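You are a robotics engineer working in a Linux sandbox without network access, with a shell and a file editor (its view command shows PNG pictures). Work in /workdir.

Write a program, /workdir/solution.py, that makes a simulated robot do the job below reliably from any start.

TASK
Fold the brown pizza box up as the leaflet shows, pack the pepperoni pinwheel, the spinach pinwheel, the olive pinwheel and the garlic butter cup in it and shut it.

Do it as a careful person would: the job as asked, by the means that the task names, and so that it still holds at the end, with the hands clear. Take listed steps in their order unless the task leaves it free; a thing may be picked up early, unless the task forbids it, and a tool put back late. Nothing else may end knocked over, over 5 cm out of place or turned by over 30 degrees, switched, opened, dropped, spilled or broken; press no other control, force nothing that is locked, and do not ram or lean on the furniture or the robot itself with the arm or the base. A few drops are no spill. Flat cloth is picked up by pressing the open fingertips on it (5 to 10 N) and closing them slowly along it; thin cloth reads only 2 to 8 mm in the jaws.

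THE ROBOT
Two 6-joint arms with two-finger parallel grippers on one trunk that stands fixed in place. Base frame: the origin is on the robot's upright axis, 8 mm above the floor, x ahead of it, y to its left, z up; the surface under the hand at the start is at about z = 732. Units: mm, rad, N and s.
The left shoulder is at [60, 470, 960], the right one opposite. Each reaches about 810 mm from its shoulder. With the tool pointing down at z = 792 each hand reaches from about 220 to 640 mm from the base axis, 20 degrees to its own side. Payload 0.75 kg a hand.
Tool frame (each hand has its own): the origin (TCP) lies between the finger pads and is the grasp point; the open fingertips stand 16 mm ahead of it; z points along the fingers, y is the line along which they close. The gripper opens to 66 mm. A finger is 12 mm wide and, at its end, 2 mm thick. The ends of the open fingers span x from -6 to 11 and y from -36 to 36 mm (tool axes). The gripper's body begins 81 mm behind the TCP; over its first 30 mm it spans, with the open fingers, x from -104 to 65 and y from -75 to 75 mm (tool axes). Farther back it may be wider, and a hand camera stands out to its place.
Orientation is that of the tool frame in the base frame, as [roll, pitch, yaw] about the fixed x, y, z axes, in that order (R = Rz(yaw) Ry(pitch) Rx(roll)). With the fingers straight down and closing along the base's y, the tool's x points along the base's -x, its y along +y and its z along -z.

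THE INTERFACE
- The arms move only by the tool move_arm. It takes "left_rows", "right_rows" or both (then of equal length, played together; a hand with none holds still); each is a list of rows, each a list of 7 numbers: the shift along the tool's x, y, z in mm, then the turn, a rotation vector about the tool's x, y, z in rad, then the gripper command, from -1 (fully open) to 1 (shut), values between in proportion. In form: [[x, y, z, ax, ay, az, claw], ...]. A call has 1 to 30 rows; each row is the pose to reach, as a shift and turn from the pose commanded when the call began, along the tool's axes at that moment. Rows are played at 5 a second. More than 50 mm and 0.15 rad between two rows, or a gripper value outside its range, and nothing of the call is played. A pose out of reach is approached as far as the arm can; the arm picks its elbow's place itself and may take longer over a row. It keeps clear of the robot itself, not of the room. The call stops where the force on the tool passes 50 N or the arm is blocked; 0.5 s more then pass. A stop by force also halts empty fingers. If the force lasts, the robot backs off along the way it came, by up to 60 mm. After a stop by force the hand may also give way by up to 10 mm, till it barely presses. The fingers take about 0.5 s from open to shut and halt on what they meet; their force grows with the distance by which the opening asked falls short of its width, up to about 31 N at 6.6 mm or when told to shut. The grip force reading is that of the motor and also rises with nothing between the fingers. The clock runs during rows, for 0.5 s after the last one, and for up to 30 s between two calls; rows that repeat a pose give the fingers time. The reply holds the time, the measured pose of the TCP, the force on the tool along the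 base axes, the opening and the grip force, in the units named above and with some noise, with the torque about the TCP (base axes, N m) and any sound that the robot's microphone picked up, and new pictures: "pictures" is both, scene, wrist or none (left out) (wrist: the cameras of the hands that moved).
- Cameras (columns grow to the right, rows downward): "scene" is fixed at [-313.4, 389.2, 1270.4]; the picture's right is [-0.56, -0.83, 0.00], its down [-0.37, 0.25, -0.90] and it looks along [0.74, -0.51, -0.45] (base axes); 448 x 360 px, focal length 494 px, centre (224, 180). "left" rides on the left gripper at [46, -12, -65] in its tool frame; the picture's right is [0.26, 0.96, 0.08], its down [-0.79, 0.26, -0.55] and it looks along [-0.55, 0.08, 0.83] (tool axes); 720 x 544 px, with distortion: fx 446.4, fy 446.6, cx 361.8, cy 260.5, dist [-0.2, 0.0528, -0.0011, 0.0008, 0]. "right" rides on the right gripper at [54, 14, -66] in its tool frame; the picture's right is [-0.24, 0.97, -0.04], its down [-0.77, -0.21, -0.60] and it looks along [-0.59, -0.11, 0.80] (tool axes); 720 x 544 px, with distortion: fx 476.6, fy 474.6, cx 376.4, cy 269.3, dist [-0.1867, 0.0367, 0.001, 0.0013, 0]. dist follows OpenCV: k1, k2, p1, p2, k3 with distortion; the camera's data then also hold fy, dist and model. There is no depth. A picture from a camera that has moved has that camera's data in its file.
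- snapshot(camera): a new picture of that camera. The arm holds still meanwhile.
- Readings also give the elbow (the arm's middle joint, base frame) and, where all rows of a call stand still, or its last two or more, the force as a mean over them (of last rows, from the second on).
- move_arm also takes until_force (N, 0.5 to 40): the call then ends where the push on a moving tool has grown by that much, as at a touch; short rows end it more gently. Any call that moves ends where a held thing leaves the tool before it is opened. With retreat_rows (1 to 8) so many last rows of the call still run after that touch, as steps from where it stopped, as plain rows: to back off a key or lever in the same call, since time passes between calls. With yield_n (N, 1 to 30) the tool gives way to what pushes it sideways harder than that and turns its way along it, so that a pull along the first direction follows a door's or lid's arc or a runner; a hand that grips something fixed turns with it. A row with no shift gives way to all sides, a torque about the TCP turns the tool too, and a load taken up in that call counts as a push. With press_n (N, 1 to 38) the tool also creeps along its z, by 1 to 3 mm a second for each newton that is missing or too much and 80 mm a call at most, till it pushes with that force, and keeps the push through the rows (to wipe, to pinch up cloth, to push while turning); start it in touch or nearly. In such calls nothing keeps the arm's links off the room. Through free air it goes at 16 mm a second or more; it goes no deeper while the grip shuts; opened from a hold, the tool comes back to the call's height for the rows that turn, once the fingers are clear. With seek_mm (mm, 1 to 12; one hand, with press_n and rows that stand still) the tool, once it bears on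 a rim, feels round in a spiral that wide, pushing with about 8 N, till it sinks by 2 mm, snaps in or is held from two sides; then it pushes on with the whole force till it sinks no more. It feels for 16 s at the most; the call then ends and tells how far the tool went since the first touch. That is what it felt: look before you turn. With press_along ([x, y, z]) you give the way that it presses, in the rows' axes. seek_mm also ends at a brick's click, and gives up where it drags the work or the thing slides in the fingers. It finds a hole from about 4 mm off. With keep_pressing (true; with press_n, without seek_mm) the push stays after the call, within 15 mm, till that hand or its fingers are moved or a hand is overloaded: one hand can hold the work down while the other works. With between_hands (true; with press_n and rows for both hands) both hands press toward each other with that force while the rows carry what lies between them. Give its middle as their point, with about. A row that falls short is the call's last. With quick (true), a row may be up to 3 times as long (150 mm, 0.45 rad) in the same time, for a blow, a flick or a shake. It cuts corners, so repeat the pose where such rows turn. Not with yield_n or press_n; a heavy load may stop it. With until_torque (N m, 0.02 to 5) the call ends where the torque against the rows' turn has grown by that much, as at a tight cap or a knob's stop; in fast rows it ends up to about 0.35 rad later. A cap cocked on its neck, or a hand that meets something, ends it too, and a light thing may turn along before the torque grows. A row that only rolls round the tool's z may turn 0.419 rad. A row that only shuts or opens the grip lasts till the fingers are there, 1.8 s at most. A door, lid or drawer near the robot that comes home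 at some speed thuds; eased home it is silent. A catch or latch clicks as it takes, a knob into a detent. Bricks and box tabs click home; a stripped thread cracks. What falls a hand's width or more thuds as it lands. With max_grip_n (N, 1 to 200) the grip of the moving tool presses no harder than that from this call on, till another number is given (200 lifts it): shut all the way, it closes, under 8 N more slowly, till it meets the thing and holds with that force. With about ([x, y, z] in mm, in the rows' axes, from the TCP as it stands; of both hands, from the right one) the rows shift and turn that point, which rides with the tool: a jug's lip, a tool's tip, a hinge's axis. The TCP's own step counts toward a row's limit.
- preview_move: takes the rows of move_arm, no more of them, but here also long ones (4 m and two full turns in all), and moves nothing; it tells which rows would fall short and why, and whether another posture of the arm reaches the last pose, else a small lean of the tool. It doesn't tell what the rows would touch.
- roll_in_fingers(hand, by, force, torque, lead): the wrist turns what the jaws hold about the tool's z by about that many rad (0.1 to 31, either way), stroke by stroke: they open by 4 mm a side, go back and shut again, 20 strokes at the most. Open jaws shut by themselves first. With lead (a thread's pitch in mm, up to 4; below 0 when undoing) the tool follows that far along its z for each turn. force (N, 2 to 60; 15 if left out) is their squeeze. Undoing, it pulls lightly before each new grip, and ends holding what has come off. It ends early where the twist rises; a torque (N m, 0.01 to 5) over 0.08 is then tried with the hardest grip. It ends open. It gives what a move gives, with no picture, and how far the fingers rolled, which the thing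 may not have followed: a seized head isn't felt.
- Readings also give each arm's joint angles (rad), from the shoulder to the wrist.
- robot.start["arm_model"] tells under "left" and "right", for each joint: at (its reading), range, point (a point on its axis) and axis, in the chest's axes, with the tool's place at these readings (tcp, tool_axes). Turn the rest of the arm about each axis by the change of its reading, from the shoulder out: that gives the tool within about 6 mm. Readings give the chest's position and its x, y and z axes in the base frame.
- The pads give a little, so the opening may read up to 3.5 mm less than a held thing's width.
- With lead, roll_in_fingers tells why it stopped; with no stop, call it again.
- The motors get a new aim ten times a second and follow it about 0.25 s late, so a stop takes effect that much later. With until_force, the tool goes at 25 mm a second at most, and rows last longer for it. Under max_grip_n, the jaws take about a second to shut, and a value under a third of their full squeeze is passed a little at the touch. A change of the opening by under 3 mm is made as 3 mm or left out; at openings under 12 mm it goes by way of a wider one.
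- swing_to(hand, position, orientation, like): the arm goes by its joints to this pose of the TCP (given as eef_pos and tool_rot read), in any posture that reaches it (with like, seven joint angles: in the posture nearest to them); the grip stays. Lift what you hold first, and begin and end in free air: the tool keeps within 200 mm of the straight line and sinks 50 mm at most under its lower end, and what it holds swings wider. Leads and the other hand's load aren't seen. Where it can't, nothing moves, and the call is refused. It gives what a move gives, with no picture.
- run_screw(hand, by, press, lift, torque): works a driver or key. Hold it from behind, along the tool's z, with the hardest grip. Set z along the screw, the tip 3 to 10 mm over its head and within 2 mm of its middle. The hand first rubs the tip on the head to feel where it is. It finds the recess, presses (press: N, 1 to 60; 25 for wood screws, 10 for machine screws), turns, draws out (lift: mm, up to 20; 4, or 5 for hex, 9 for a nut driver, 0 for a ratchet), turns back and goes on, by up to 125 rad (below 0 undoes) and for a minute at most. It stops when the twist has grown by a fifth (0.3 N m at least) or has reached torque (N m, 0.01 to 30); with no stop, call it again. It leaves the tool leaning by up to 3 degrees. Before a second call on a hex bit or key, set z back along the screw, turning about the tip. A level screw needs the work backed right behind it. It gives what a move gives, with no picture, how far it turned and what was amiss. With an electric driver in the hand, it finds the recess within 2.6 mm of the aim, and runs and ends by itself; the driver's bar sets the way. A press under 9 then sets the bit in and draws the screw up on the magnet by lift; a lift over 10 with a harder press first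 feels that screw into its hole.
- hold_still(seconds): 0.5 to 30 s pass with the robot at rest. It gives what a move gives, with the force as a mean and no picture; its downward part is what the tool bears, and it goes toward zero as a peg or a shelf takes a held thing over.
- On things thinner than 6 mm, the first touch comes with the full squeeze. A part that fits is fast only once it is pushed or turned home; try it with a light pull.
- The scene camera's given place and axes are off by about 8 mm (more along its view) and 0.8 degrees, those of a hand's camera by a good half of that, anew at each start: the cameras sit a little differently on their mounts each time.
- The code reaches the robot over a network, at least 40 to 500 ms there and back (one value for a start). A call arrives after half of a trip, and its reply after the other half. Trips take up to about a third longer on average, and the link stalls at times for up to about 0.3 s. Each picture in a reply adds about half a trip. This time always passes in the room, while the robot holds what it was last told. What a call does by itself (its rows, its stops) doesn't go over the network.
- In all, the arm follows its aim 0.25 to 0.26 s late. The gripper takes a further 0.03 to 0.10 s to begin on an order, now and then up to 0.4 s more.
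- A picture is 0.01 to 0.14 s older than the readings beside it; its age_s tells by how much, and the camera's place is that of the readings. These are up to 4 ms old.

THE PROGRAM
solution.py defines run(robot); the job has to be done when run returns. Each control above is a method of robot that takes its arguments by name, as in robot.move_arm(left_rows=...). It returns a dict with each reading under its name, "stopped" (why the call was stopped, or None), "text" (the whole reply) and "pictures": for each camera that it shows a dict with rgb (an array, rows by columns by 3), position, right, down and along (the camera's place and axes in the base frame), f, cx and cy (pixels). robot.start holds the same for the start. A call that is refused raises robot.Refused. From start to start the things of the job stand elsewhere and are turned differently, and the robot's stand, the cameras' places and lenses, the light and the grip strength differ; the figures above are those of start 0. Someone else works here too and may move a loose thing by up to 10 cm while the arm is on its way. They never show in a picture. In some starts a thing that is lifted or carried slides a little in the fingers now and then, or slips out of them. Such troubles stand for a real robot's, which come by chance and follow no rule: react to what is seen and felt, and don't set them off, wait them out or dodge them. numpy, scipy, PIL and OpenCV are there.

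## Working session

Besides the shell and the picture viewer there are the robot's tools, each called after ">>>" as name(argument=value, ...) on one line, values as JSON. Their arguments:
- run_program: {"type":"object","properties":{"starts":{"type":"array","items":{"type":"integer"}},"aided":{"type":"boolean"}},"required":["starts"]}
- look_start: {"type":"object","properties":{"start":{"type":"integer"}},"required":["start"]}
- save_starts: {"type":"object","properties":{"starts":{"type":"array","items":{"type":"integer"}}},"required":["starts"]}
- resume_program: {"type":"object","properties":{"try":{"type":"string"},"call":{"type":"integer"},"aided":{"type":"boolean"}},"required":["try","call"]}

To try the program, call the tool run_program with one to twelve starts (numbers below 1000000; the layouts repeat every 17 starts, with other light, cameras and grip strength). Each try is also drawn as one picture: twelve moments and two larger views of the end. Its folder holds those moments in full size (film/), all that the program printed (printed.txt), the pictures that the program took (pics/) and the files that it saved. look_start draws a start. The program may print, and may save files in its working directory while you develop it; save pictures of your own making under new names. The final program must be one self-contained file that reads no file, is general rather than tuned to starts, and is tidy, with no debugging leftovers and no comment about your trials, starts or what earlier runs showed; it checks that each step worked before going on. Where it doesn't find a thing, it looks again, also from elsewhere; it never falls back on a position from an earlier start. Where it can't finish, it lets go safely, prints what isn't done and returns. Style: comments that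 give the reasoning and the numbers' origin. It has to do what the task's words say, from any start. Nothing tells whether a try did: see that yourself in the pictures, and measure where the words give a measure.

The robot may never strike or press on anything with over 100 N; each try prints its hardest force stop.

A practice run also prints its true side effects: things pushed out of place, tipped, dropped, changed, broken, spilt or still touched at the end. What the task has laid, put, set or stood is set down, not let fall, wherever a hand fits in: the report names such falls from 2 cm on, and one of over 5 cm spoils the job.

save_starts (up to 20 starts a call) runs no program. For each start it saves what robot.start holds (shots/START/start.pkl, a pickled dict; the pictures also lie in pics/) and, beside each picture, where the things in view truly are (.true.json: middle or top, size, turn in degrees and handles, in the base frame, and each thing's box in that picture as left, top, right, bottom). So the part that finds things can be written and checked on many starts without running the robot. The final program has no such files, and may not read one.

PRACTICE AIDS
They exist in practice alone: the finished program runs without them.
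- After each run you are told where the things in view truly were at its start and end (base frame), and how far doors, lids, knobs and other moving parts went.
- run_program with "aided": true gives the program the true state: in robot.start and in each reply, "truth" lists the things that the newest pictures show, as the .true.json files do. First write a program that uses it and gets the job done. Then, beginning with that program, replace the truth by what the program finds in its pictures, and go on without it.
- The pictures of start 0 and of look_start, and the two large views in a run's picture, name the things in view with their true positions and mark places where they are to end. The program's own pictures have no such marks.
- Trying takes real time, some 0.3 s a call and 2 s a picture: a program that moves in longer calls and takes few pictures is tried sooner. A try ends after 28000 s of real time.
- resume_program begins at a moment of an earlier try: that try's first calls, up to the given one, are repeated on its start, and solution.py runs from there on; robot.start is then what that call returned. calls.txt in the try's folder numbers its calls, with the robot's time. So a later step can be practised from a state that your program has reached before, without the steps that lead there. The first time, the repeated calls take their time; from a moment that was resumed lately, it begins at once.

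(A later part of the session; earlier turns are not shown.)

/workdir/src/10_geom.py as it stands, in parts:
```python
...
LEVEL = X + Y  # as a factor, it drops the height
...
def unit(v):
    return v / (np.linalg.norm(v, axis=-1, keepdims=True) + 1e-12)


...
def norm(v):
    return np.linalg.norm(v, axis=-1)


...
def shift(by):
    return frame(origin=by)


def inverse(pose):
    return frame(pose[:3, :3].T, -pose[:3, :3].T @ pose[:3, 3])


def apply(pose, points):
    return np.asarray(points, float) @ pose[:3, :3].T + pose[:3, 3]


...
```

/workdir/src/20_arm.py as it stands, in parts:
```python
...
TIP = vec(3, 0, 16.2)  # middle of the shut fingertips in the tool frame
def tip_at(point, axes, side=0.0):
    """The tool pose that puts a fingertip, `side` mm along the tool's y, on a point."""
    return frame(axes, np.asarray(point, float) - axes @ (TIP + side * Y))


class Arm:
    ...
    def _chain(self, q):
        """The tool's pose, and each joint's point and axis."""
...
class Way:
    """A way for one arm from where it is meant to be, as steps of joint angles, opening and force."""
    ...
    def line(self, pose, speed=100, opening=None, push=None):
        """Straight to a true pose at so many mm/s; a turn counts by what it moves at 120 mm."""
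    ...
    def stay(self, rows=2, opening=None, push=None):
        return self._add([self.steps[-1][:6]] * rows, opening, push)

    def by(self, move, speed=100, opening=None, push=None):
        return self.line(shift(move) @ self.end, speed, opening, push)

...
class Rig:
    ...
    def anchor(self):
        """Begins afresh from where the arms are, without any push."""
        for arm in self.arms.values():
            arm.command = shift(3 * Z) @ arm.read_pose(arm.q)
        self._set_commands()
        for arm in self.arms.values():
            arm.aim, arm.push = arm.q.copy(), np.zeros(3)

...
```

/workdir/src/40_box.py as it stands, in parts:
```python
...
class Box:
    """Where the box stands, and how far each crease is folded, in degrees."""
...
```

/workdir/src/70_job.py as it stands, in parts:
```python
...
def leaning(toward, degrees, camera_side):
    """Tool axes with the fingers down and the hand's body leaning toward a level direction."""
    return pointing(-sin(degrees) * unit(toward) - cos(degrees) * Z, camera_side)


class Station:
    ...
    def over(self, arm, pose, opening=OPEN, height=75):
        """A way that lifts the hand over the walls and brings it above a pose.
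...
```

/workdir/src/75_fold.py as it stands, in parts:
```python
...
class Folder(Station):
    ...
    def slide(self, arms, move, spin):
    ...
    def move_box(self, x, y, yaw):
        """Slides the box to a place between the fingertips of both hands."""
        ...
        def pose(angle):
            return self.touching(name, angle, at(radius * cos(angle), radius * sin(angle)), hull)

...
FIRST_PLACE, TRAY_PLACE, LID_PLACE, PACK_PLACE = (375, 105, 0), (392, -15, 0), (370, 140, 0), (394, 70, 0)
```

```bash
cd /workdir && cat dev/exp.py | head -30; ./lg 053_131 'STEP centre' 'TROUBLE' 200; cat > dev/exp.py <<'E'
def rowwise(j):
    """centre, with the second slide played row by row"""
    global ROWS_PER_CALL
    n=[0]; slide=j.slide; call=j.rig._call
    def c(control,**k):
        try: return call(control,**k)
        finally:
            if ROWS_PER_CALL==1: print('R',*[f"{a.name[0]}{apply(a.pose(),TIP)} F{np.array(j.rig.reply[a.name+'_force']).round()}" for a in j.arms])
    play=j.play
    def p(*w,**k):
        global ROWS_PER_CALL
        if inspect.stack(0)[1].function=='slide': n[0]+=1
        ROWS_PER_CALL=1 if n[0]==5 else 30
        play(*w,**k)
        if n[0]==5: raise RuntimeError
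    j.rig._call=c; j.play=p
    j.move_box(*FIRST_PLACE)
E
./mk rowwise 053_131 clear -n
```

```text
STEP centre call 89
[90 213s] P move_box:1068 l[14 184 74] d[-1.2 0.3 0.7] F[0 -1 2] g66/0.0 r[15 -348 72] d[-0.5 -0 -1.5] F[-4 3 1] g66/0.1 | 318 -239 732 yaw 1
[92] L move_box:1069 n116 0.77 e[-1.3 0.4 -0]
[93 217s] P slide:1041 l[14 185 13] d[-1 1.8 -2.4] F[-3 7 10] g66/0.0 r[13 -349 0] d[-1.7 -0.9 -2.9] F[2 -0 2] g66/0.0
[95 229s] P slide:1053 l[80 517 13] d[-3.3 -0.5 -2.3] F[2 -3 -3] g66/0.1 r[70 13 2] d[-3.1 7 -0.6] F[-4 -4 5] g66/0.3 | 313 -54 732 yaw 10
[96 231s] P slide:1055 l[15 184 96] d[0.2 0.6 0.7] F[0 -1 -4] g66/0.1 r[15 -350 82] d[-0.3 -2 -1.3] F[-1 -1 -4] g66/0.1 | 313 -56 732 yaw 10
[98 231s] L FAIL move_box:1072<centre_blank:1580
[102] L look:975 n320 0.78 e[2 -0.2 -0]
[104 252s] P move_box:1068 l[15 185 74] d[0.2 1.1 0.3] F[2 -1 2] g66/0.1 r[16 -348 72] d[0.7 -0.2 -1.5] F[1 1 3] g66/0.0
[106] L move_box:1069 n113 0.85 e[-0.2 -0.2 -0]
[107 256s] P slide:1041 l[13 185 13] d[-1.6 1.2 -2.3] F[-5 3 7] g66/0.0 r[13 -348 0] d[-2.3 -0 -2.5] F[3 0 3] g66/0.0
 # 108 ['stopped in row 6 (left hand): the force on the tool passed its limit at 54 N (the readings are from after the stop); the commanded pose is now the measured one']
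[108 258s] P slide:1053 l[14 184 13] d[-116.9 -133.6 -2.5] F[-4 5 10] g66/0.1 r[12 -339 -0] d[-30.4 -152.6 -3.2] F[1 1 1] g66/0.0 | 313 -51 732 yaw 10
TROUBLE 108 stopped in row 6 (left hand): the force on the tool passed its limit at 54 N (the readings are from after the stop); the commanded pose is now the measured one [('attempt', 1613), ('centre
resume runs/053_start131 89
```

>>> resume_program(try="053_start131", call=89, aided=true)

```text
start 131: the program ran to its end; ended at 261 s after 26 calls; force stops 1, the hardest at 55 N; side effects: none; picture: runs/054_start131/film.png
truly, at the start (base frame, mm): brown pizza box middle [317.0, -238.0, 732.0], turned -179.0 degrees; pepperoni pinwheel middle [260.0, 156.0, 740.0], turned 62.0 degrees; brown pizza box inside top [317.0, -240.0, 733.0], turned -179.0 degrees; spinach pinwheel middle [506.0, -52.0, 740.0], turned 142.0 degrees; olive pinwheel middle [354.0, 138.0, 740.0], turned 163.0 degrees; garlic butter cup middle [500.0, 40.0, 740.0], turned 139.0 degrees; brown pizza box left back ear middle [437.0, -357.0, 732.0], turned to 0.0 degrees (shut 90.0, open 0.0); brown pizza box left side middle [435.0, -235.0, 732.0], turned to 0.0 degrees (shut 90.0, open 0.0); brown pizza box back wall middle [321.0, -361.0, 732.0], turned to -0.0 degrees (shut 90.0, open 0.0); brown pizza box left lid wing middle [431.0, -478.0, 732.0], turned to 0.0 degrees (shut 90.0, open 0.0); brown pizza box lid middle [324.0, -478.0, 732.0], turned to 0.0 degrees (shut 90.0, open 0.0); brown pizza box inner wall middle [313.0, -59.0, 732.0], turned to 0.0 degrees (shut 90.0, open 0.0); brown pizza box left front ear middle [431.0, -113.0, 732.0], turned to -0.0 degrees (shut 90.0, open 0.0); pizza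 box leaflet middle [693.0, -206.0, 863.0], turned -86.0 degrees; brown pizza box wall top middle [314.0, -87.0, 732.0], turned to -0.0 degrees (shut 90.0, open 0.0); brown pizza box front wall middle [314.0, -116.0, 732.0], turned to -0.0 degrees (shut 90.0, open 0.0)
truly, at the end (base frame, mm): brown pizza box middle [311.0, -47.0, 732.0], turned -170.0 degrees; brown pizza box inside top [311.0, -49.0, 733.0], turned -170.0 degrees; brown pizza box lid flap middle [373.0, -393.0, 732.0], turned to -0.0 degrees (shut 90.0, open 0.0); brown pizza box inner wall middle [279.0, 130.0, 732.0], turned to 0.0 degrees (shut 90.0, open 0.0); brown pizza box wall top middle [284.0, 102.0, 732.0], turned to 0.0 degrees (shut 90.0, open 0.0); brown pizza box front wall middle [289.0, 73.0, 732.0], turned to -0.0 degrees (shut 90.0, open 0.0); brown pizza box lid middle [353.0, -282.0, 732.0], turned to 0.0 degrees (shut 90.0, open 0.0); brown pizza box left front ear middle [405.0, 94.0, 732.0], turned to 0.0 degrees (shut 90.0, open 0.0); brown pizza box left lid wing middle [459.0, -267.0, 732.0], turned to 0.0 degrees (shut 90.0, open 0.0); brown pizza box right lid wing middle [248.0, -305.0, 732.0], turned to 0.0 degrees (shut 90.0, open 0.0); brown pizza box left side middle [426.0, -26.0, 732.0], turned to 0.0 degrees (shut 90.0, open 0.0); brown pizza box back wall middle [332.0, -167.0, 732.0], turned to -0.0 degrees (shut 90.0, open 0.0); brown pizza box left back ear middle [447.0, -146.0, 732.0], turned to 0.0 degrees (shut 90.0, open 0.0); pizza box leaflet middle [693.0, -206.0, 863.0], turned -86.0 degrees
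truly, parts that move: brown pizza box left back ear turns from 90 (shut) to 0 (open) degrees: 0 at the start, 0 to 0 on the way, 0 at the end; brown pizza box left side turns from 90 (shut) to 0 (open) degrees: 0 at the start, 0 to 0 on the way, 0 at the end; brown pizza box back wall turns from 90 (shut) to 0 (open) degrees: -0 at the start, -0 to -0 on the way, -0 at the end; brown pizza box left lid wing turns from 90 (shut) to 0 (open) degrees: 0 at the start, 0 to 0 on the way, 0 at the end; brown pizza box lid turns from 90 (shut) to 0 (open) degrees: 0 at the start, 0 to 0 on the way, 0 at the end; brown pizza box inner wall turns from 90 (shut) to 0 (open) degrees: 0 at the start, 0 to 0 on the way, 0 at the end; brown pizza box left front ear turns from 90 (shut) to 0 (open) degrees: -0 at the start, -0 to -0 on the way, 0 at the end; brown pizza box wall top turns from 90 (shut) to 0 (open) degrees: -0 at the start, -0 to -0 on the way, 0 at the end
```

```bash
cd /workdir && ./lg 054_131 'slide:1041' 'CRASH' 170 | tail -n +8 | head -40; ls runs/054*/ runs/054*/film | head -50; tail -5 runs/054*/calls.txt | cut -c1-400
```

```text
runs/054_start131/:
calls.txt
film
film.png
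pics
printed.txt
solution.py
w0094_box.pkl
w0100_box.pkl
w0104_box.pkl
w0108_box.pkl

runs/054_start131/film:
00_0s.png
01_22s.png
02_40s.png
03_61s.png
04_82s.png
05_100s.png
06_115s.png
07_138s.png
08_166s.png
09_199s.png
10_230s.png
11_261s.png
111 257.7 s move_arm
112 258.5 s move_arm
113 259.4 s move_arm
114 260.2 s move_arm
115 261.2 s move_arm
```

```bash
cd /workdir && grep -E '^R |#|slide' runs/054*/printed.txt | cut -c1-190
```

```text
R l[294.4 128.3 746.8] F[-8. 14. 18.] r[ 384.6 -394.5  732.9] F[ 1. -1.  2.]
R l[294.6 128.2 746.7] F[-12.  22.  25.] r[ 383.8 -391.5  733. ] F[ 1. -1.  1.]
R l[294.8 128.2 746.6] F[-14.  26.  28.] r[ 383.4 -389.8  732.9] F[ 1. -1.  1.]
R l[294.8 128.  746.4] F[-16.  31.  32.] r[ 382.5 -388.1  732.8] F[-0. -1.  2.]
R l[295.  127.9 746.2] F[-16.  31.  30.] r[ 382.2 -385.8  732.8] F[ 1. -1.  3.]
   # 115 ['stopped in row 1 (left hand): the force on the tool passed its limit at 55 N (the readings are from after the stop); the commanded pose is now the measured one']
R l[294.9 128.  746.3] F[-2.  4. 10.] r[ 381.2 -384.9  732.6] F[1. 1. 0.]
    self.slide(arms, move, spin)
  File "solution.py", line 1053, in slide
```

View /workdir/runs/054_start131/film/11_261s.png

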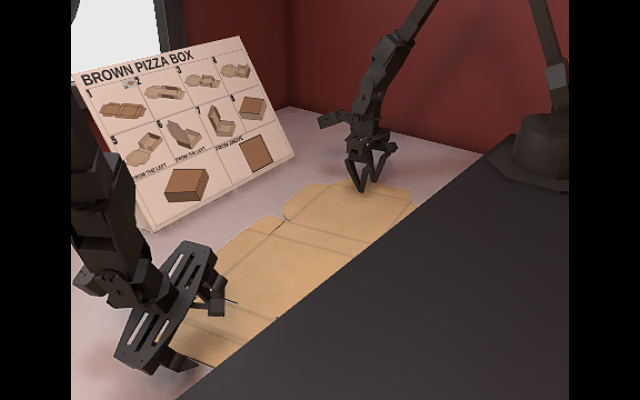

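```bash
cd /workdir
cat > dev/exp.py <<'E'
def fric(j):
    j.rig.anchor(); j.box=Box(j.spy.tb.pose)
    def drag(arm,pose,tag,n=12):
        j.play(j.over(arm,pose,20).line(shift(12*Z)@pose).line(pose,30).stay(2,push=-n*Z))
        arm.aim=arm.q.copy(); p=apply(arm.pose(),TIP); t=unit(np.cross(Z,p-arm.points[0])); o=[]
        for s in (1,-1):
            j.spy.snapshot(camera='scene'); b0=j.spy.tb.pose; p0=apply(arm.pose(),TIP)
            j.play(Way(arm).by(s*(60 if s>0 else 90)*t,30)); F=np.array(j.rig.reply[arm.name+'_force'])
            j.spy.snapshot(camera='scene'); b1=j.spy.tb.pose
            _,P,A=arm._chain(arm.q); tq=(arm.aim-arm.q)[0]*150e3/norm((p-arm.points[0])*LEVEL)
            o.append(f'Ft {F@t:.1f} j0 {tq:.1f} Fz {F[2]:.0f} tip {(apply(arm.pose(),TIP)-p0)@t:.0f} box {(apply(b1@inverse(b0),p0)-p0)@t:.0f}')
        print('FR',tag,*o,sep=' | '); j.play(Way(arm).stay(2,push=0*Z).by(60*Z))
    drag(j.left,tip_at((420,380,j.table),leaning(Y,6,-X),10),'table outer')
    drag(j.right,j.box.pose@tip_at((15,-350,1.5),leaning(-Y,6,-X),-10),'card outer ')
    drag(j.right,j.box.pose@tip_at((15,-280,1.5),leaning(-X,20,-X),0),'card side  ')
E
./mk fric -n
```

```text
(no output)
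```

>>> run_program(starts=[7,121,123,131,133,120], aided=true)

```text
start 7: the program ran to its end; ended at 51 s after 28 calls; force stops 0; side effects: none; picture: runs/055_start7/film.png
truly, at the start (base frame, mm): brown pizza box middle [450.0, -235.0, 743.0], turned 176.0 degrees; pepperoni pinwheel middle [432.0, 153.0, 752.0], turned 10.0 degrees; brown pizza box inside top [450.0, -237.0, 745.0], turned 176.0 degrees; spinach pinwheel middle [550.0, 144.0, 752.0], turned 178.0 degrees; olive pinwheel middle [624.0, 138.0, 752.0], turned 91.0 degrees; garlic butter cup middle [331.0, 94.0, 752.0], turned -84.0 degrees; brown pizza box right side middle [333.0, -227.0, 743.0], turned to 0.0 degrees (shut 90.0, open 0.0); brown pizza box back wall middle [441.0, -357.0, 743.0], turned to -0.0 degrees (shut 90.0, open 0.0); brown pizza box front wall middle [459.0, -113.0, 743.0], turned to -0.0 degrees (shut 90.0, open 0.0); brown pizza box left side middle [567.0, -244.0, 743.0], turned to 0.0 degrees (shut 90.0, open 0.0); brown pizza box right back ear middle [325.0, -348.0, 743.0], turned to 0.0 degrees (shut 90.0, open 0.0); brown pizza box right front ear middle [342.0, -105.0, 743.0], turned to -0.0 degrees (shut 90.0, open 0.0); brown pizza box wall top middle [461.0, -85.0, 743.0], turned to -0.0 degrees (shut 90.0, open 0.0); brown pizza box left back ear middle [558.0, -365.0, 743.0], turned to 0.0 degrees (shut 90.0, open 0.0); brown pizza box inner wall middle [463.0, -56.0, 743.0], turned to 0.0 degrees (shut 90.0, open 0.0); brown pizza box left front ear middle [576.0, -122.0, 743.0], turned to -0.0 degrees (shut 90.0, open 0.0)
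truly, at the end (base frame, mm): brown pizza box middle [454.0, -263.0, 744.0], turned 175.0 degrees; pepperoni pinwheel middle [432.0, 153.0, 752.0], turned 10.0 degrees; brown pizza box inside top [454.0, -264.0, 745.0], turned 175.0 degrees; spinach pinwheel middle [550.0, 144.0, 752.0], turned 178.0 degrees; olive pinwheel middle [624.0, 138.0, 752.0], turned 91.0 degrees; garlic butter cup middle [331.0, 94.0, 752.0], turned -84.0 degrees; brown pizza box lid middle [433.0, -501.0, 743.0], turned to 0.0 degrees (shut 90.0, open 0.0); brown pizza box lid flap middle [424.0, -613.0, 744.0], turned to 0.0 degrees (shut 90.0, open 0.0); brown pizza box left lid wing middle [540.0, -514.0, 744.0], turned to 0.1 degrees (shut 90.0, open 0.0); brown pizza box right lid wing middle [326.0, -495.0, 744.0], turned to 0.1 degrees (shut 90.0, open 0.0); brown pizza box back wall middle [443.0, -384.0, 744.0], turned to -0.0 degrees (shut 90.0, open 0.0); brown pizza box left back ear middle [560.0, -394.0, 744.0], turned to 0.0 degrees (shut 90.0, open 0.0); brown pizza box right back ear middle [327.0, -374.0, 744.0], turned to 0.0 degrees (shut 90.0, open 0.0); brown pizza box left side middle [571.0, -273.0, 744.0], turned to 0.0 degrees (shut 90.0, open 0.0); brown pizza box right side middle [337.0, -252.0, 744.0], turned to 0.0 degrees (shut 90.0, open 0.0); pizza box leaflet middle [762.0, -312.0, 875.0], turned -92.0 degrees
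truly, parts that move: brown pizza box right side turns from 90 (shut) to 0 (open) degrees: 0 at the start, 0 to 0 on the way, 0 at the end; brown pizza box back wall turns from 90 (shut) to 0 (open) degrees: -0 at the start, -0 to -0 on the way, -0 at the end; brown pizza box front wall turns from 90 (shut) to 0 (open) degrees: -0 at the start, -0 to -0 on the way, -0 at the end; brown pizza box left side turns from 90 (shut) to 0 (open) degrees: 0 at the start, 0 to 0 on the way, 0 at the end; brown pizza box right back ear turns from 90 (shut) to 0 (open) degrees: 0 at the start, 0 to 0 on the way, 0 at the end; brown pizza box right front ear turns from 90 (shut) to 0 (open) degrees: -0 at the start, -0 to -0 on the way, -0 at the end; brown pizza box wall top turns from 90 (shut) to 0 (open) degrees: -0 at the start, -0 to -0 on the way, -0 at the end; brown pizza box left back ear turns from 90 (shut) to 0 (open) degrees: 0 at the start, 0 to 0 on the way, 0 at the end

start 121: the program ran to its end; ended at 43 s after 28 calls; force stops 0; side effects: none; picture: runs/055_start121/film.png
truly, at the start (base frame, mm): brown pizza box middle [401.0, -199.0, 733.0], turned -171.0 degrees; pepperoni pinwheel middle [393.0, 88.0, 742.0], turned 67.0 degrees; brown pizza box inside top [401.0, -201.0, 735.0], turned -171.0 degrees; spinach pinwheel middle [531.0, 28.0, 742.0], turned -34.0 degrees; olive pinwheel middle [521.0, 147.0, 742.0], turned -123.0 degrees; brown pizza box front wall middle [382.0, -78.0, 733.0], turned to -0.0 degrees (shut 90.0, open 0.0); brown pizza box wall top middle [377.0, -50.0, 733.0], turned to -0.0 degrees (shut 90.0, open 0.0); brown pizza box right side middle [285.0, -217.0, 733.0], turned to 0.0 degrees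 (shut 90.0, open 0.0); brown pizza box inner wall middle [373.0, -22.0, 733.0], turned to 0.0 degrees (shut 90.0, open 0.0); brown pizza box left side middle [517.0, -180.0, 733.0], turned to 0.0 degrees (shut 90.0, open 0.0); brown pizza box left front ear middle [497.0, -59.0, 733.0], turned to -0.0 degrees (shut 90.0, open 0.0); brown pizza box back wall middle [420.0, -320.0, 733.0], turned to -0.0 degrees (shut 90.0, open 0.0); brown pizza box right back ear middle [305.0, -338.0, 733.0], turned to 0.0 degrees (shut 90.0, open 0.0); brown pizza box left back ear middle [536.0, -301.0, 733.0], turned to 0.0 degrees (shut 90.0, open 0.0); brown pizza box lid middle [439.0, -435.0, 733.0], turned to 0.0 degrees (shut 90.0, open 0.0); brown pizza box right lid wing middle [334.0, -456.0, 733.0], turned to 0.0 degrees (shut 90.0, open 0.0)
truly, at the end (base frame, mm): brown pizza box middle [414.0, -251.0, 733.0], turned -174.0 degrees; pepperoni pinwheel middle [393.0, 88.0, 742.0], turned 67.0 degrees; brown pizza box inside top [414.0, -253.0, 735.0], turned -174.0 degrees; spinach pinwheel middle [537.0, 35.0, 742.0], turned -39.0 degrees; olive pinwheel middle [521.0, 147.0, 742.0], turned -123.0 degrees; brown pizza box lid middle [440.0, -489.0, 733.0], turned to -0.0 degrees (shut 90.0, open 0.0); brown pizza box lid flap middle [452.0, -601.0, 733.0], turned to 0.0 degrees (shut 90.0, open 0.0); brown pizza box left lid wing middle [547.0, -481.0, 733.0], turned to 0.0 degrees (shut 90.0, open 0.0); brown pizza box back wall middle [427.0, -373.0, 733.0], turned to 0.0 degrees (shut 90.0, open 0.0); brown pizza box left back ear middle [543.0, -359.0, 733.0], turned to 0.0 degrees (shut 90.0, open 0.0); brown pizza box left side middle [530.0, -238.0, 733.0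], turned to 0.0 degrees (shut 90.0, open 0.0); brown pizza box front wall middle [401.0, -129.0, 733.0], turned to -0.0 degrees (shut 90.0, open 0.0); brown pizza box left front ear middle [517.0, -117.0, 733.0], turned to 0.0 degrees (shut 90.0, open 0.0); brown pizza box wall top middle [397.0, -101.0, 733.0], turned to 0.0 degrees (shut 90.0, open 0.0); brown pizza box inner wall middle [394.0, -73.0, 733.0], turned to 0.0 degrees (shut 90.0, open 0.0); pizza box leaflet middle [749.0, -165.0, 864.0], turned -85.0 degrees
truly, parts that move: brown pizza box front wall turns from 90 (shut) to 0 (open) degrees: -0 at the start, -0 to -0 on the way, -0 at the end; brown pizza box wall top turns from 90 (shut) to 0 (open) degrees: -0 at the start, -0 to -0 on the way, 0 at the end; brown pizza box right side turns from 90 (shut) to 0 (open) degrees: 0 at the start, 0 to 0 on the way, 0 at the end; brown pizza box inner wall turns from 90 (shut) to 0 (open) degrees: 0 at the start, 0 to 0 on the way, 0 at the end; brown pizza box left side turns from 90 (shut) to 0 (open) degrees: 0 at the start, 0 to 0 on the way, 0 at the end; brown pizza box left front ear turns from 90 (shut) to 0 (open) degrees: -0 at the start, -0 to -0 on the way, 0 at the end; brown pizza box back wall turns from 90 (shut) to 0 (open) degrees: -0 at the start, -0 to -0 on the way, 0 at the end; brown pizza box right back ear turns from 90 (shut) to 0 (open) degrees: 0 at the start, 0 to 0 on the way, 0 at the end

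start 123: the program ran to its end; ended at 48 s after 28 calls; force stops 0; side effects: none; picture: runs/055_start123/film.png
truly, at the start (base frame, mm): brown pizza box middle [421.0, -136.0, 745.0], turned -170.0 degrees; pepperoni pinwheel middle [293.0, 83.0, 753.0], turned 144.0 degrees; brown pizza box inside top [421.0, -138.0, 747.0], turned -170.0 degrees; spinach pinwheel middle [373.0, 191.0, 753.0], turned 77.0 degrees; olive pinwheel middle [643.0, 177.0, 753.0], turned -59.0 degrees; garlic butter cup middle [454.0, 173.0, 754.0], turned -47.0 degrees; brown pizza box right front ear middle [285.0, -35.0, 745.0], turned to -0.0 degrees (shut 90.0, open 0.0); brown pizza box right side middle [306.0, -156.0, 745.0], turned to 0.0 degrees (shut 90.0, open 0.0); brown pizza box front wall middle [401.0, -16.0, 745.0], turned to -0.0 degrees (shut 90.0, open 0.0); brown pizza box wall top middle [396.0, 13.0, 745.0], turned to -0.0 degrees (shut 90.0, open 0.0); brown pizza box inner wall middle [391.0, 41.0, 745.0], turned to 0.0 degrees (shut 90.0, open 0.0); brown pizza box right back ear middle [326.0, -276.0, 745.0], turned to 0.0 degrees (shut 90.0, open 0.0); brown pizza box back wall middle [442.0, -257.0, 745.0], turned to -0.0 degrees (shut 90.0, open 0.0); brown pizza box left front ear middle [516.0, 4.0, 745.0], turned to -0.0 degrees (shut 90.0, open 0.0); brown pizza box left side middle [537.0, -116.0, 745.0], turned to 0.0 degrees (shut 90.0, open 0.0); brown pizza box left back ear middle [557.0, -237.0, 745.0], turned to 0.0 degrees (shut 90.0, open 0.0)
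truly, at the end (base frame, mm): brown pizza box middle [439.0, -184.0, 745.0], turned -173.0 degrees; pepperoni pinwheel middle [283.0, 94.0, 753.0], turned 150.0 degrees; brown pizza box inside top [439.0, -185.0, 747.0], turned -173.0 degrees; spinach pinwheel middle [373.0, 191.0, 753.0], turned 77.0 degrees; olive pinwheel middle [643.0, 177.0, 753.0], turned -59.0 degrees; garlic butter cup middle [454.0, 173.0, 754.0], turned -47.0 degrees; brown pizza box lid middle [469.0, -421.0, 745.0], turned to -0.0 degrees (shut 90.0, open 0.0); brown pizza box lid flap middle [483.0, -533.0, 745.0], turned to 0.0 degrees (shut 90.0, open 0.0); brown pizza box left lid wing middle [576.0, -411.0, 745.0], turned to 0.1 degrees (shut 90.0, open 0.0); brown pizza box right lid wing middle [363.0, -438.0, 745.0], turned to 0.1 degrees (shut 90.0, open 0.0); brown pizza box back wall middle [454.0, -305.0, 745.0], turned to -0.0 degrees (shut 90.0, open 0.0); brown pizza box left back ear middle [570.0, -290.0, 745.0], turned to 0.0 degrees (shut 90.0, open 0.0); brown pizza box right back ear middle [338.0, -319.0, 745.0], turned to 0.0 degrees (shut 90.0, open 0.0); brown pizza box left side middle [555.0, -169.0, 745.0], turned to 0.0 degrees (shut 90.0, open 0.0); brown pizza box right side middle [323.0, -198.0, 745.0], turned to 0.0 degrees (shut 90.0, open 0.0); brown pizza box inner wall middle [416.0, -6.0, 745.0], turned to 0.0 degrees (shut 90.0, open 0.0)
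truly, parts that move: brown pizza box right front ear turns from 90 (shut) to 0 (open) degrees: -0 at the start, -0 to -0 on the way, -0 at the end; brown pizza box right side turns from 90 (shut) to 0 (open) degrees: 0 at the start, 0 to 0 on the way, 0 at the end; brown pizza box front wall turns from 90 (shut) to 0 (open) degrees: -0 at the start, -0 to -0 on the way, 0 at the end; brown pizza box wall top turns from 90 (shut) to 0 (open) degrees: -0 at the start, -0 to -0 on the way, -0 at the end; brown pizza box inner wall turns from 90 (shut) to 0 (open) degrees: 0 at the start, 0 to 0 on the way, 0 at the end; brown pizza box right back ear turns from 90 (shut) to 0 (open) degrees: 0 at the start, 0 to 0 on the way, 0 at the end; brown pizza box back wall turns from 90 (shut) to 0 (open) degrees: -0 at the start, -0 to -0 on the way, -0 at the end; brown pizza box left front ear turns from 90 (shut) to 0 (open) degrees: -0 at the start, -0 to -0 on the way, -0 at the end

start 131: the program ran to its end; ended at 35 s after 20 calls; force stops 0; side effects: side order lid is still touched; picture: runs/055_start131/film.png
truly, at the start (base frame, mm): brown pizza box middle [317.0, -238.0, 732.0], turned -179.0 degrees; pepperoni pinwheel middle [260.0, 156.0, 740.0], turned 62.0 degrees; brown pizza box inside top [317.0, -240.0, 733.0], turned -179.0 degrees; spinach pinwheel middle [506.0, -52.0, 740.0], turned 142.0 degrees; olive pinwheel middle [354.0, 138.0, 740.0], turned 163.0 degrees; garlic butter cup middle [500.0, 40.0, 740.0], turned 139.0 degrees; brown pizza box left back ear middle [437.0, -357.0, 732.0], turned to 0.0 degrees (shut 90.0, open 0.0); brown pizza box left side middle [435.0, -235.0, 732.0], turned to 0.0 degrees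 (shut 90.0, open 0.0); brown pizza box back wall middle [321.0, -361.0, 732.0], turned to -0.0 degrees (shut 90.0, open 0.0); brown pizza box left lid wing middle [431.0, -478.0, 732.0], turned to 0.0 degrees (shut 90.0, open 0.0); brown pizza box lid middle [324.0, -478.0, 732.0], turned to 0.0 degrees (shut 90.0, open 0.0); brown pizza box inner wall middle [313.0, -59.0, 732.0], turned to 0.0 degrees (shut 90.0, open 0.0); brown pizza box left front ear middle [431.0, -113.0, 732.0], turned to -0.0 degrees (shut 90.0, open 0.0); pizza box leaflet middle [693.0, -206.0, 863.0], turned -86.0 degrees; brown pizza box wall top middle [314.0, -87.0, 732.0], turned to -0.0 degrees (shut 90.0, open 0.0); brown pizza box front wall middle [314.0, -116.0, 732.0], turned to -0.0 degrees (shut 90.0, open 0.0)
truly, at the end (base frame, mm): brown pizza box middle [324.0, -259.0, 732.0], turned 179.0 degrees; pepperoni pinwheel middle [260.0, 156.0, 740.0], turned 62.0 degrees; brown pizza box inside top [324.0, -261.0, 733.0], turned 179.0 degrees; spinach pinwheel middle [506.0, -52.0, 740.0], turned 142.0 degrees; olive pinwheel middle [354.0, 138.0, 740.0], turned 163.0 degrees; garlic butter cup middle [500.0, 40.0, 740.0], turned 139.0 degrees; brown pizza box lid middle [318.0, -499.0, 732.0], turned to 0.0 degrees (shut 90.0, open 0.0); brown pizza box left lid wing middle [425.0, -505.0, 732.0], turned to 0.0 degrees (shut 90.0, open 0.0); brown pizza box lid flap middle [316.0, -611.0, 732.0], turned to 0.0 degrees (shut 90.0, open 0.0); brown pizza box back wall middle [321.0, -382.0, 732.0], turned to -0.0 degrees (shut 90.0, open 0.0); brown pizza box left back ear middle [438.0, -384.0, 732.0], turned to 0.0 degrees (shut 90.0, open 0.0); brown pizza box left side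 middle [441.0, -262.0, 732.0], turned to 0.0 degrees (shut 90.0, open 0.0); brown pizza box front wall middle [327.0, -137.0, 732.0], turned to 0.0 degrees (shut 90.0, open 0.0); brown pizza box left front ear middle [444.0, -140.0, 732.0], turned to 0.0 degrees (shut 90.0, open 0.0); brown pizza box wall top middle [328.0, -108.0, 732.0], turned to 0.0 degrees (shut 90.0, open 0.0); brown pizza box inner wall middle [328.0, -80.0, 732.0], turned to -0.0 degrees (shut 90.0, open 0.0)
truly, parts that move: brown pizza box left back ear turns from 90 (shut) to 0 (open) degrees: 0 at the start, 0 to 0 on the way, 0 at the end; brown pizza box left side turns from 90 (shut) to 0 (open) degrees: 0 at the start, 0 to 0 on the way, 0 at the end; brown pizza box back wall turns from 90 (shut) to 0 (open) degrees: -0 at the start, -0 to -0 on the way, -0 at the end; brown pizza box left lid wing turns from 90 (shut) to 0 (open) degrees: 0 at the start, 0 to 0 on the way, 0 at the end; brown pizza box lid turns from 90 (shut) to 0 (open) degrees: 0 at the start, 0 to 0 on the way, 0 at the end; brown pizza box inner wall turns from 90 (shut) to 0 (open) degrees: 0 at the start, 0 to 0 on the way, -0 at the end; brown pizza box left front ear turns from 90 (shut) to 0 (open) degrees: -0 at the start, -0 to -0 on the way, 0 at the end; brown pizza box wall top turns from 90 (shut) to 0 (open) degrees: -0 at the start, -0 to -0 on the way, 0 at the end

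start 133: the program ran to its end; ended at 51 s after 28 calls; force stops 0; side effects: none; picture: runs/055_start133/film.png
truly, at the start (base frame, mm): brown pizza box middle [431.0, -347.0, 746.0], turned -179.0 degrees; pepperoni pinwheel middle [553.0, -27.0, 754.0], turned 121.0 degrees; brown pizza box inside top [431.0, -349.0, 747.0], turned -179.0 degrees; spinach pinwheel middle [377.0, -7.0, 754.0], turned 100.0 degrees; olive pinwheel middle [568.0, -145.0, 754.0], turned -20.0 degrees; garlic butter cup middle [299.0, -93.0, 756.0], turned 71.0 degrees; brown pizza box back wall middle [433.0, -469.0, 746.0], turned to -0.0 degrees (shut 90.0, open 0.0); pizza box leaflet middle [677.0, -409.0, 877.0], turned -87.0 degrees; brown pizza box left side middle [548.0, -344.0, 746.0], turned to 0.0 degrees (shut 90.0, open 0.0); brown pizza box left back ear middle [550.0, -466.0, 746.0], turned to 0.0 degrees (shut 90.0, open 0.0); brown pizza box right side middle [314.0, -349.0, 746.0], turned to 0.0 degrees (shut 90.0, open 0.0); brown pizza box right back ear middle [316.0, -471.0, 746.0], turned to 0.0 degrees (shut 90.0, open 0.0); brown pizza box inner wall middle [427.0, -167.0, 746.0], turned to 0.0 degrees (shut 90.0, open 0.0); brown pizza box front wall middle [428.0, -225.0, 746.0], turned to -0.0 degrees (shut 90.0, open 0.0); brown pizza box lid middle [436.0, -586.0, 746.0], turned to 0.0 degrees (shut 90.0, open 0.0); brown pizza box right front ear middle [311.0, -227.0, 746.0], turned to -0.0 degrees (shut 90.0, open 0.0)
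truly, at the end (base frame, mm): brown pizza box middle [404.0, -399.0, 746.0], turned -179.0 degrees; pepperoni pinwheel middle [553.0, -27.0, 754.0], turned 121.0 degrees; brown pizza box inside top [404.0, -401.0, 747.0], turned -179.0 degrees; spinach pinwheel middle [377.0, -7.0, 754.0], turned 100.0 degrees; olive pinwheel middle [575.0, -126.0, 754.0], turned -30.0 degrees; garlic butter cup middle [299.0, -93.0, 756.0], turned 71.0 degrees; brown pizza box lid middle [408.0, -638.0, 746.0], turned to 0.0 degrees (shut 90.0, open 0.0); brown pizza box left lid wing middle [515.0, -640.0, 746.0], turned to 0.1 degrees (shut 90.0, open 0.0); brown pizza box lid flap middle [410.0, -751.0, 746.0], turned to 0.0 degrees (shut 90.0, open 0.0); brown pizza box back wall middle [406.0, -521.0, 746.0], turned to -0.0 degrees (shut 90.0, open 0.0); brown pizza box left back ear middle [523.0, -519.0, 746.0], turned to 0.0 degrees (shut 90.0, open 0.0); brown pizza box left side middle [521.0, -397.0, 746.0], turned to 0.0 degrees (shut 90.0, open 0.0); pizza box leaflet middle [681.0, -407.0, 877.0], turned -88.0 degrees; brown pizza box front wall middle [402.0, -277.0, 746.0], turned to 0.0 degrees (shut 90.0, open 0.0); brown pizza box left front ear middle [519.0, -275.0, 746.0], turned to 0.2 degrees (shut 90.0, open 0.0); brown pizza box right front ear middle [285.0, -278.0, 746.0], turned to 0.0 degrees (shut 90.0, open 0.0)
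truly, parts that move: brown pizza box back wall turns from 90 (shut) to 0 (open) degrees: -0 at the start, -0 to -0 on the way, -0 at the end; brown pizza box left side turns from 90 (shut) to 0 (open) degrees: 0 at the start, 0 to 0 on the way, 0 at the end; brown pizza box left back ear turns from 90 (shut) to 0 (open) degrees: 0 at the start, 0 to 0 on the way, 0 at the end; brown pizza box right side turns from 90 (shut) to 0 (open) degrees: 0 at the start, 0 to 0 on the way, 0 at the end; brown pizza box right back ear turns from 90 (shut) to 0 (open) degrees: 0 at the start, 0 to 0 on the way, 0 at the end; brown pizza box inner wall turns from 90 (shut) to 0 (open) degrees: 0 at the start, 0 to 0 on the way, 0 at the end; brown pizza box front wall turns from 90 (shut) to 0 (open) degrees: -0 at the start, -0 to -0 on the way, 0 at the end; brown pizza box lid turns from 90 (shut) to 0 (open) degrees: 0 at the start, 0 to 0 on the way, 0 at the end

start 120: the program ran to its end; ended at 42 s after 28 calls; force stops 0; side effects: none; picture: runs/055_start120/film.png
truly, at the start (base frame, mm): brown pizza box middle [345.0, -270.0, 751.0], turned 179.0 degrees; pepperoni pinwheel middle [613.0, -96.0, 760.0], turned 67.0 degrees; brown pizza box inside top [345.0, -272.0, 753.0], turned 179.0 degrees; spinach pinwheel middle [459.0, 129.0, 760.0], turned -42.0 degrees; olive pinwheel middle [411.0, -7.0, 760.0], turned -5.0 degrees; garlic butter cup middle [283.0, -8.0, 760.0], turned 86.0 degrees; brown pizza box left back ear middle [459.0, -394.0, 751.0], turned to 0.0 degrees (shut 90.0, open 0.0); brown pizza box back wall middle [342.0, -392.0, 751.0], turned to -0.0 degrees (shut 90.0, open 0.0); brown pizza box left side middle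 [462.0, -272.0, 751.0], turned to 0.0 degrees (shut 90.0, open 0.0); brown pizza box left lid wing middle [447.0, -515.0, 751.0], turned to 0.0 degrees (shut 90.0, open 0.0); brown pizza box lid middle [340.0, -509.0, 751.0], turned to 0.0 degrees (shut 90.0, open 0.0); brown pizza box inner wall middle [348.0, -91.0, 751.0], turned to 0.0 degrees (shut 90.0, open 0.0); brown pizza box wall top middle [348.0, -119.0, 751.0], turned to -0.0 degrees (shut 90.0, open 0.0); brown pizza box right back ear middle [225.0, -390.0, 751.0], turned to 0.0 degrees (shut 90.0, open 0.0); brown pizza box front wall middle [347.0, -148.0, 751.0], turned to -0.0 degrees (shut 90.0, open 0.0); brown pizza box right lid wing middle [233.0, -511.0, 751.0], turned to 0.0 degrees (shut 90.0, open 0.0)
truly, at the end (base frame, mm): brown pizza box middle [352.0, -312.0, 752.0], turned 175.0 degrees; pepperoni pinwheel middle [613.0, -96.0, 760.0], turned 67.0 degrees; brown pizza box inside top [351.0, -314.0, 753.0], turned 175.0 degrees; spinach pinwheel middle [459.0, 129.0, 760.0], turned -42.0 degrees; olive pinwheel middle [412.0, 5.0, 760.0], turned -7.0 degrees; garlic butter cup middle [284.0, -2.0, 760.0], turned 85.0 degrees; brown pizza box lid middle [330.0, -550.0, 751.0], turned to 0.0 degrees (shut 90.0, open 0.0); brown pizza box lid flap middle [320.0, -662.0, 752.0], turned to 0.0 degrees (shut 90.0, open 0.0); brown pizza box left lid wing middle [436.0, -563.0, 752.0], turned to 0.1 degrees (shut 90.0, open 0.0); brown pizza box right lid wing middle [223.0, -544.0, 752.0], turned to 0.1 degrees (shut 90.0, open 0.0); brown pizza box back wall middle [341.0, -434.0, 751.0], turned to -0.0 degrees (shut 90.0, open 0.0); brown pizza box left back ear middle [457.0, -444.0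, 752.0], turned to 0.0 degrees (shut 90.0, open 0.0); brown pizza box left side middle [468.0, -322.0, 752.0], turned to 0.0 degrees (shut 90.0, open 0.0); brown pizza box right side middle [235.0, -301.0, 752.0], turned to 0.0 degrees (shut 90.0, open 0.0); brown pizza box front wall middle [363.0, -190.0, 752.0], turned to 0.0 degrees (shut 90.0, open 0.0); brown pizza box left front ear middle [479.0, -200.0, 752.0], turned to 0.0 degrees (shut 90.0, open 0.0)
truly, parts that move: brown pizza box left back ear turns from 90 (shut) to 0 (open) degrees: 0 at the start, 0 to 0 on the way, 0 at the end; brown pizza box back wall turns from 90 (shut) to 0 (open) degrees: -0 at the start, -0 to -0 on the way, -0 at the end; brown pizza box left side turns from 90 (shut) to 0 (open) degrees: 0 at the start, 0 to 0 on the way, 0 at the end; brown pizza box left lid wing turns from 90 (shut) to 0 (open) degrees: 0 at the start, 0 to 0.1 on the way, 0.1 at the end; brown pizza box lid turns from 90 (shut) to 0 (open) degrees: 0 at the start, 0 to 0 on the way, 0 at the end; brown pizza box inner wall turns from 90 (shut) to 0 (open) degrees: 0 at the start, 0 to 0 on the way, 0 at the end; brown pizza box wall top turns from 90 (shut) to 0 (open) degrees: -0 at the start, -0 to -0 on the way, -0 at the end; brown pizza box right back ear turns from 90 (shut) to 0 (open) degrees: 0 at the start, 0 to 0 on the way, 0 at the end
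```

```bash
cd /workdir && for d in runs/055*; do echo $d; grep -E '^FR|#|Failed' $d/printed.txt | cut -c1-190; done
```

```text
runs/055_start120
FR | table outer | Ft -30.7 j0 -39.7 Fz 24 tip 16 box -0 | Ft 0.1 j0 0.1 Fz -0 tip -45 box 0
FR | card outer  | Ft -8.3 j0 6.7 Fz 18 tip 54 box 51 | Ft 7.1 j0 -4.9 Fz 18 tip -79 box -72
FR | card side   | Ft -11.0 j0 8.6 Fz 19 tip 54 box 51 | Ft 9.2 j0 -6.6 Fz 16 tip -78 box -71
runs/055_start121
FR | table outer | Ft -32.4 j0 -52.5 Fz 25 tip 5 box 0 | Ft 6.5 j0 5.1 Fz 7 tip -28 box 0
FR | card outer  | Ft -4.9 j0 4.4 Fz 18 tip 54 box 54 | Ft 5.1 j0 -3.4 Fz 18 tip -79 box -77
FR | card side   | Ft -6.0 j0 5.7 Fz 22 tip 54 box 55 | Ft 4.8 j0 -4.3 Fz 17 tip -79 box -79
runs/055_start123
FR | table outer | Ft -31.4 j0 -43.7 Fz 23 tip 13 box 0 | Ft 10.1 j0 8.1 Fz 7 tip -32 box 0
FR | card outer  | Ft -4.7 j0 3.8 Fz 17 tip 53 box 52 | Ft 5.8 j0 -4.5 Fz 18 tip -78 box -73
FR | card side   | Ft -5.0 j0 4.2 Fz 18 tip 54 box 51 | Ft 3.4 j0 -3.1 Fz 17 tip -80 box -74
runs/055_start131
FR | table outer | Ft -30.8 j0 -42.3 Fz 24 tip 14 box 0 | Ft 11.1 j0 10.4 Fz 10 tip -32 box 0
FR | card outer  | Ft -10.3 j0 10.7 Fz 23 tip 52 box 49 | Ft 8.6 j0 -9.2 Fz 20 tip -75 box -68
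    raise Failed(f"the {self.arm.name} hand cannot reach {pose[:3, 3].round()}")
<run_path>.Failed: the right hand cannot reach [ 343. -477.  750.]
runs/055_start133
FR | table outer | Ft -27.0 j0 -26.6 Fz 22 tip 29 box 0 | Ft 3.0 j0 2.6 Fz 4 tip -56 box 0
FR | card outer  | Ft -4.0 j0 3.3 Fz 17 tip 53 box 53 | Ft 3.2 j0 -3.6 Fz 16 tip -79 box -79
FR | card side   | Ft -2.5 j0 2.5 Fz 18 tip 57 box 58 | Ft 3.4 j0 -3.2 Fz 17 tip -84 box -85
runs/055_start7
FR | table outer | Ft -18.3 j0 -17.4 Fz 23 tip 40 box 0 | Ft 7.8 j0 7.6 Fz 7 tip -61 box 0
FR | card outer  | Ft -11.9 j0 11.6 Fz 22 tip 45 box 38 | Ft 10.0 j0 -9.5 Fz 18 tip -63 box -50
FR | card side   | Ft -12.3 j0 12.5 Fz 22 tip 48 box 43 | Ft 8.4 j0 -8.5 Fz 18 tip -68 box -50
```

```bash
cd /workdir
for r in 121 133 126; do echo == $r; grep -E 'walk_under|^STEP' runs/053*$r/printed.txt | sed 's/  */ /g; s/\[ /[/g; s/\. / /g; s/\.\]/]/g' | awk '/^STEP/{printf "\n%s: ",$2;next}{match($0,/d\[[^]]*\] F\[[^]]*\]/); printf "%s ; ", substr($0,RSTART,RLENGTH)}' | grep 'F\['; done
```

```text
== 121
fside: d[-0.3 2.3 -1.8] F[-0 1 12] ; d[-0.5 2.8 1.1] F[21 -1 -5] ; d[0.7 3.4 -0.9] F[7 7 -0] ; d[1.8 3.9 -2.2] F[16 -2 -2] ; 
nside: d[-1.2 3.3 -1.1] F[-2 2 16] ; d[1.8 4.5 -2.4] F[-14 6 -5] ; d[2.4 5.2 -2 ] F[-8 -1 -6] ; d[-0.8 5.3 -6.4] F[-9 4 -4] ; 
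== 133
fside: d[-0.8 1 -2.9] F[-2 1 9] ; d[-1.9 2.3 0.8] F[14 3 -3] ; d[-0.6 2.8 -2.4] F[5 7 -0] ; d[0.2 4.1 -5.7] F[16 -2 -3] ; 
nside: d[-0.9 2.3 -2.7] F[0 -2 11] ; d[0.4 3.7 -3.3] F[-15 7 -6] ; d[2.4 4 -2.7] F[-9 -1 -5] ; d[-0.4 3.8 -6.3] F[-8 1 -6] ; 
front: d[-1.5 1.8 -2.9] F[0 -0 10] ; d[0.2 1.6 -1.7] F[0 16 -4] ; d[1.5 1.7 -0.2] F[6 12 -3] ; d[2.1 -2.7 4.2] F[2 8 -2] ; 
back: d[-0.2 -1.3 0 ] F[-1 0 14] ; d[-0.5 0.1 -0.7] F[-1 -13 -4] ; d[1.2 0 1.4] F[7 -8 -4] ; d[1.3 0.3 2 ] F[1 -8 -5] ; 
fwing: d[1.2 -1.6 0.7] F[-2 -2 19] ; d[-1.2 -3 0.3] F[20 2 -5] ; d[0.6 -3.3 -0.7] F[5 -8 1] ; d[1.2 -6.8 -5.4] F[17 2 -4] ; 
nwing: d[-0.7 -1.9 -0.3] F[-2 -2 14] ; d[1.6 -3.6 -2.3] F[-13 -5 -6] ; d[2.5 -4.5 -2.5] F[-8 0 -6] ; d[-1.9 -4.4 -8 ] F[-8 -2 -7] ; 
flap: d[-1.4 -2.3 0.1] F[-6 -4 17] ; d[0.9 -1.7 -2.5] F[-1 -19 -6] ; d[2.4 -1.1 -0 ] F[9 -12 -5] ; d[2.2 -0.3 1.1] F[-0 -10 0] ; 
open: d[-0.3 -0.6 0.2] F[-4 -5 16] ; d[0.3 0.8 0.6] F[1 -11 -4] ; d[0.9 1.8 1 ] F[6 -7 -3] ; d[1.8 3 3.6] F[-1 -9 -3] ; 
== 126
fside: d[0.4 1.3 -1.2] F[-5 3 14] ; d[-1.8 0.9 1.8] F[24 -4 -3] ; d[-0.7 1.7 -1.7] F[5 8 1] ; d[0.2 2.2 -3 ] F[17 -4 -2] ; 
nside: d[-0.4 3.2 -2.2] F[1 0 10] ; d[0.3 3.3 -4 ] F[-16 3 -6] ; d[-0.1 4.2 -3.9] F[-11 -1 -5] ; d[-4.2 3.6 -8.4] F[-10 4 -4] ; 
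front: d[-0.9 2.8 -1.9] F[1 -1 14] ; d[-2.4 0.6 -4.6] F[-1 14 -5] ; d[-1.2 0.8 -2.1] F[5 10 -4] ; d[-0.9 -2.8 1.6] F[-2 9 -2] ; 
```

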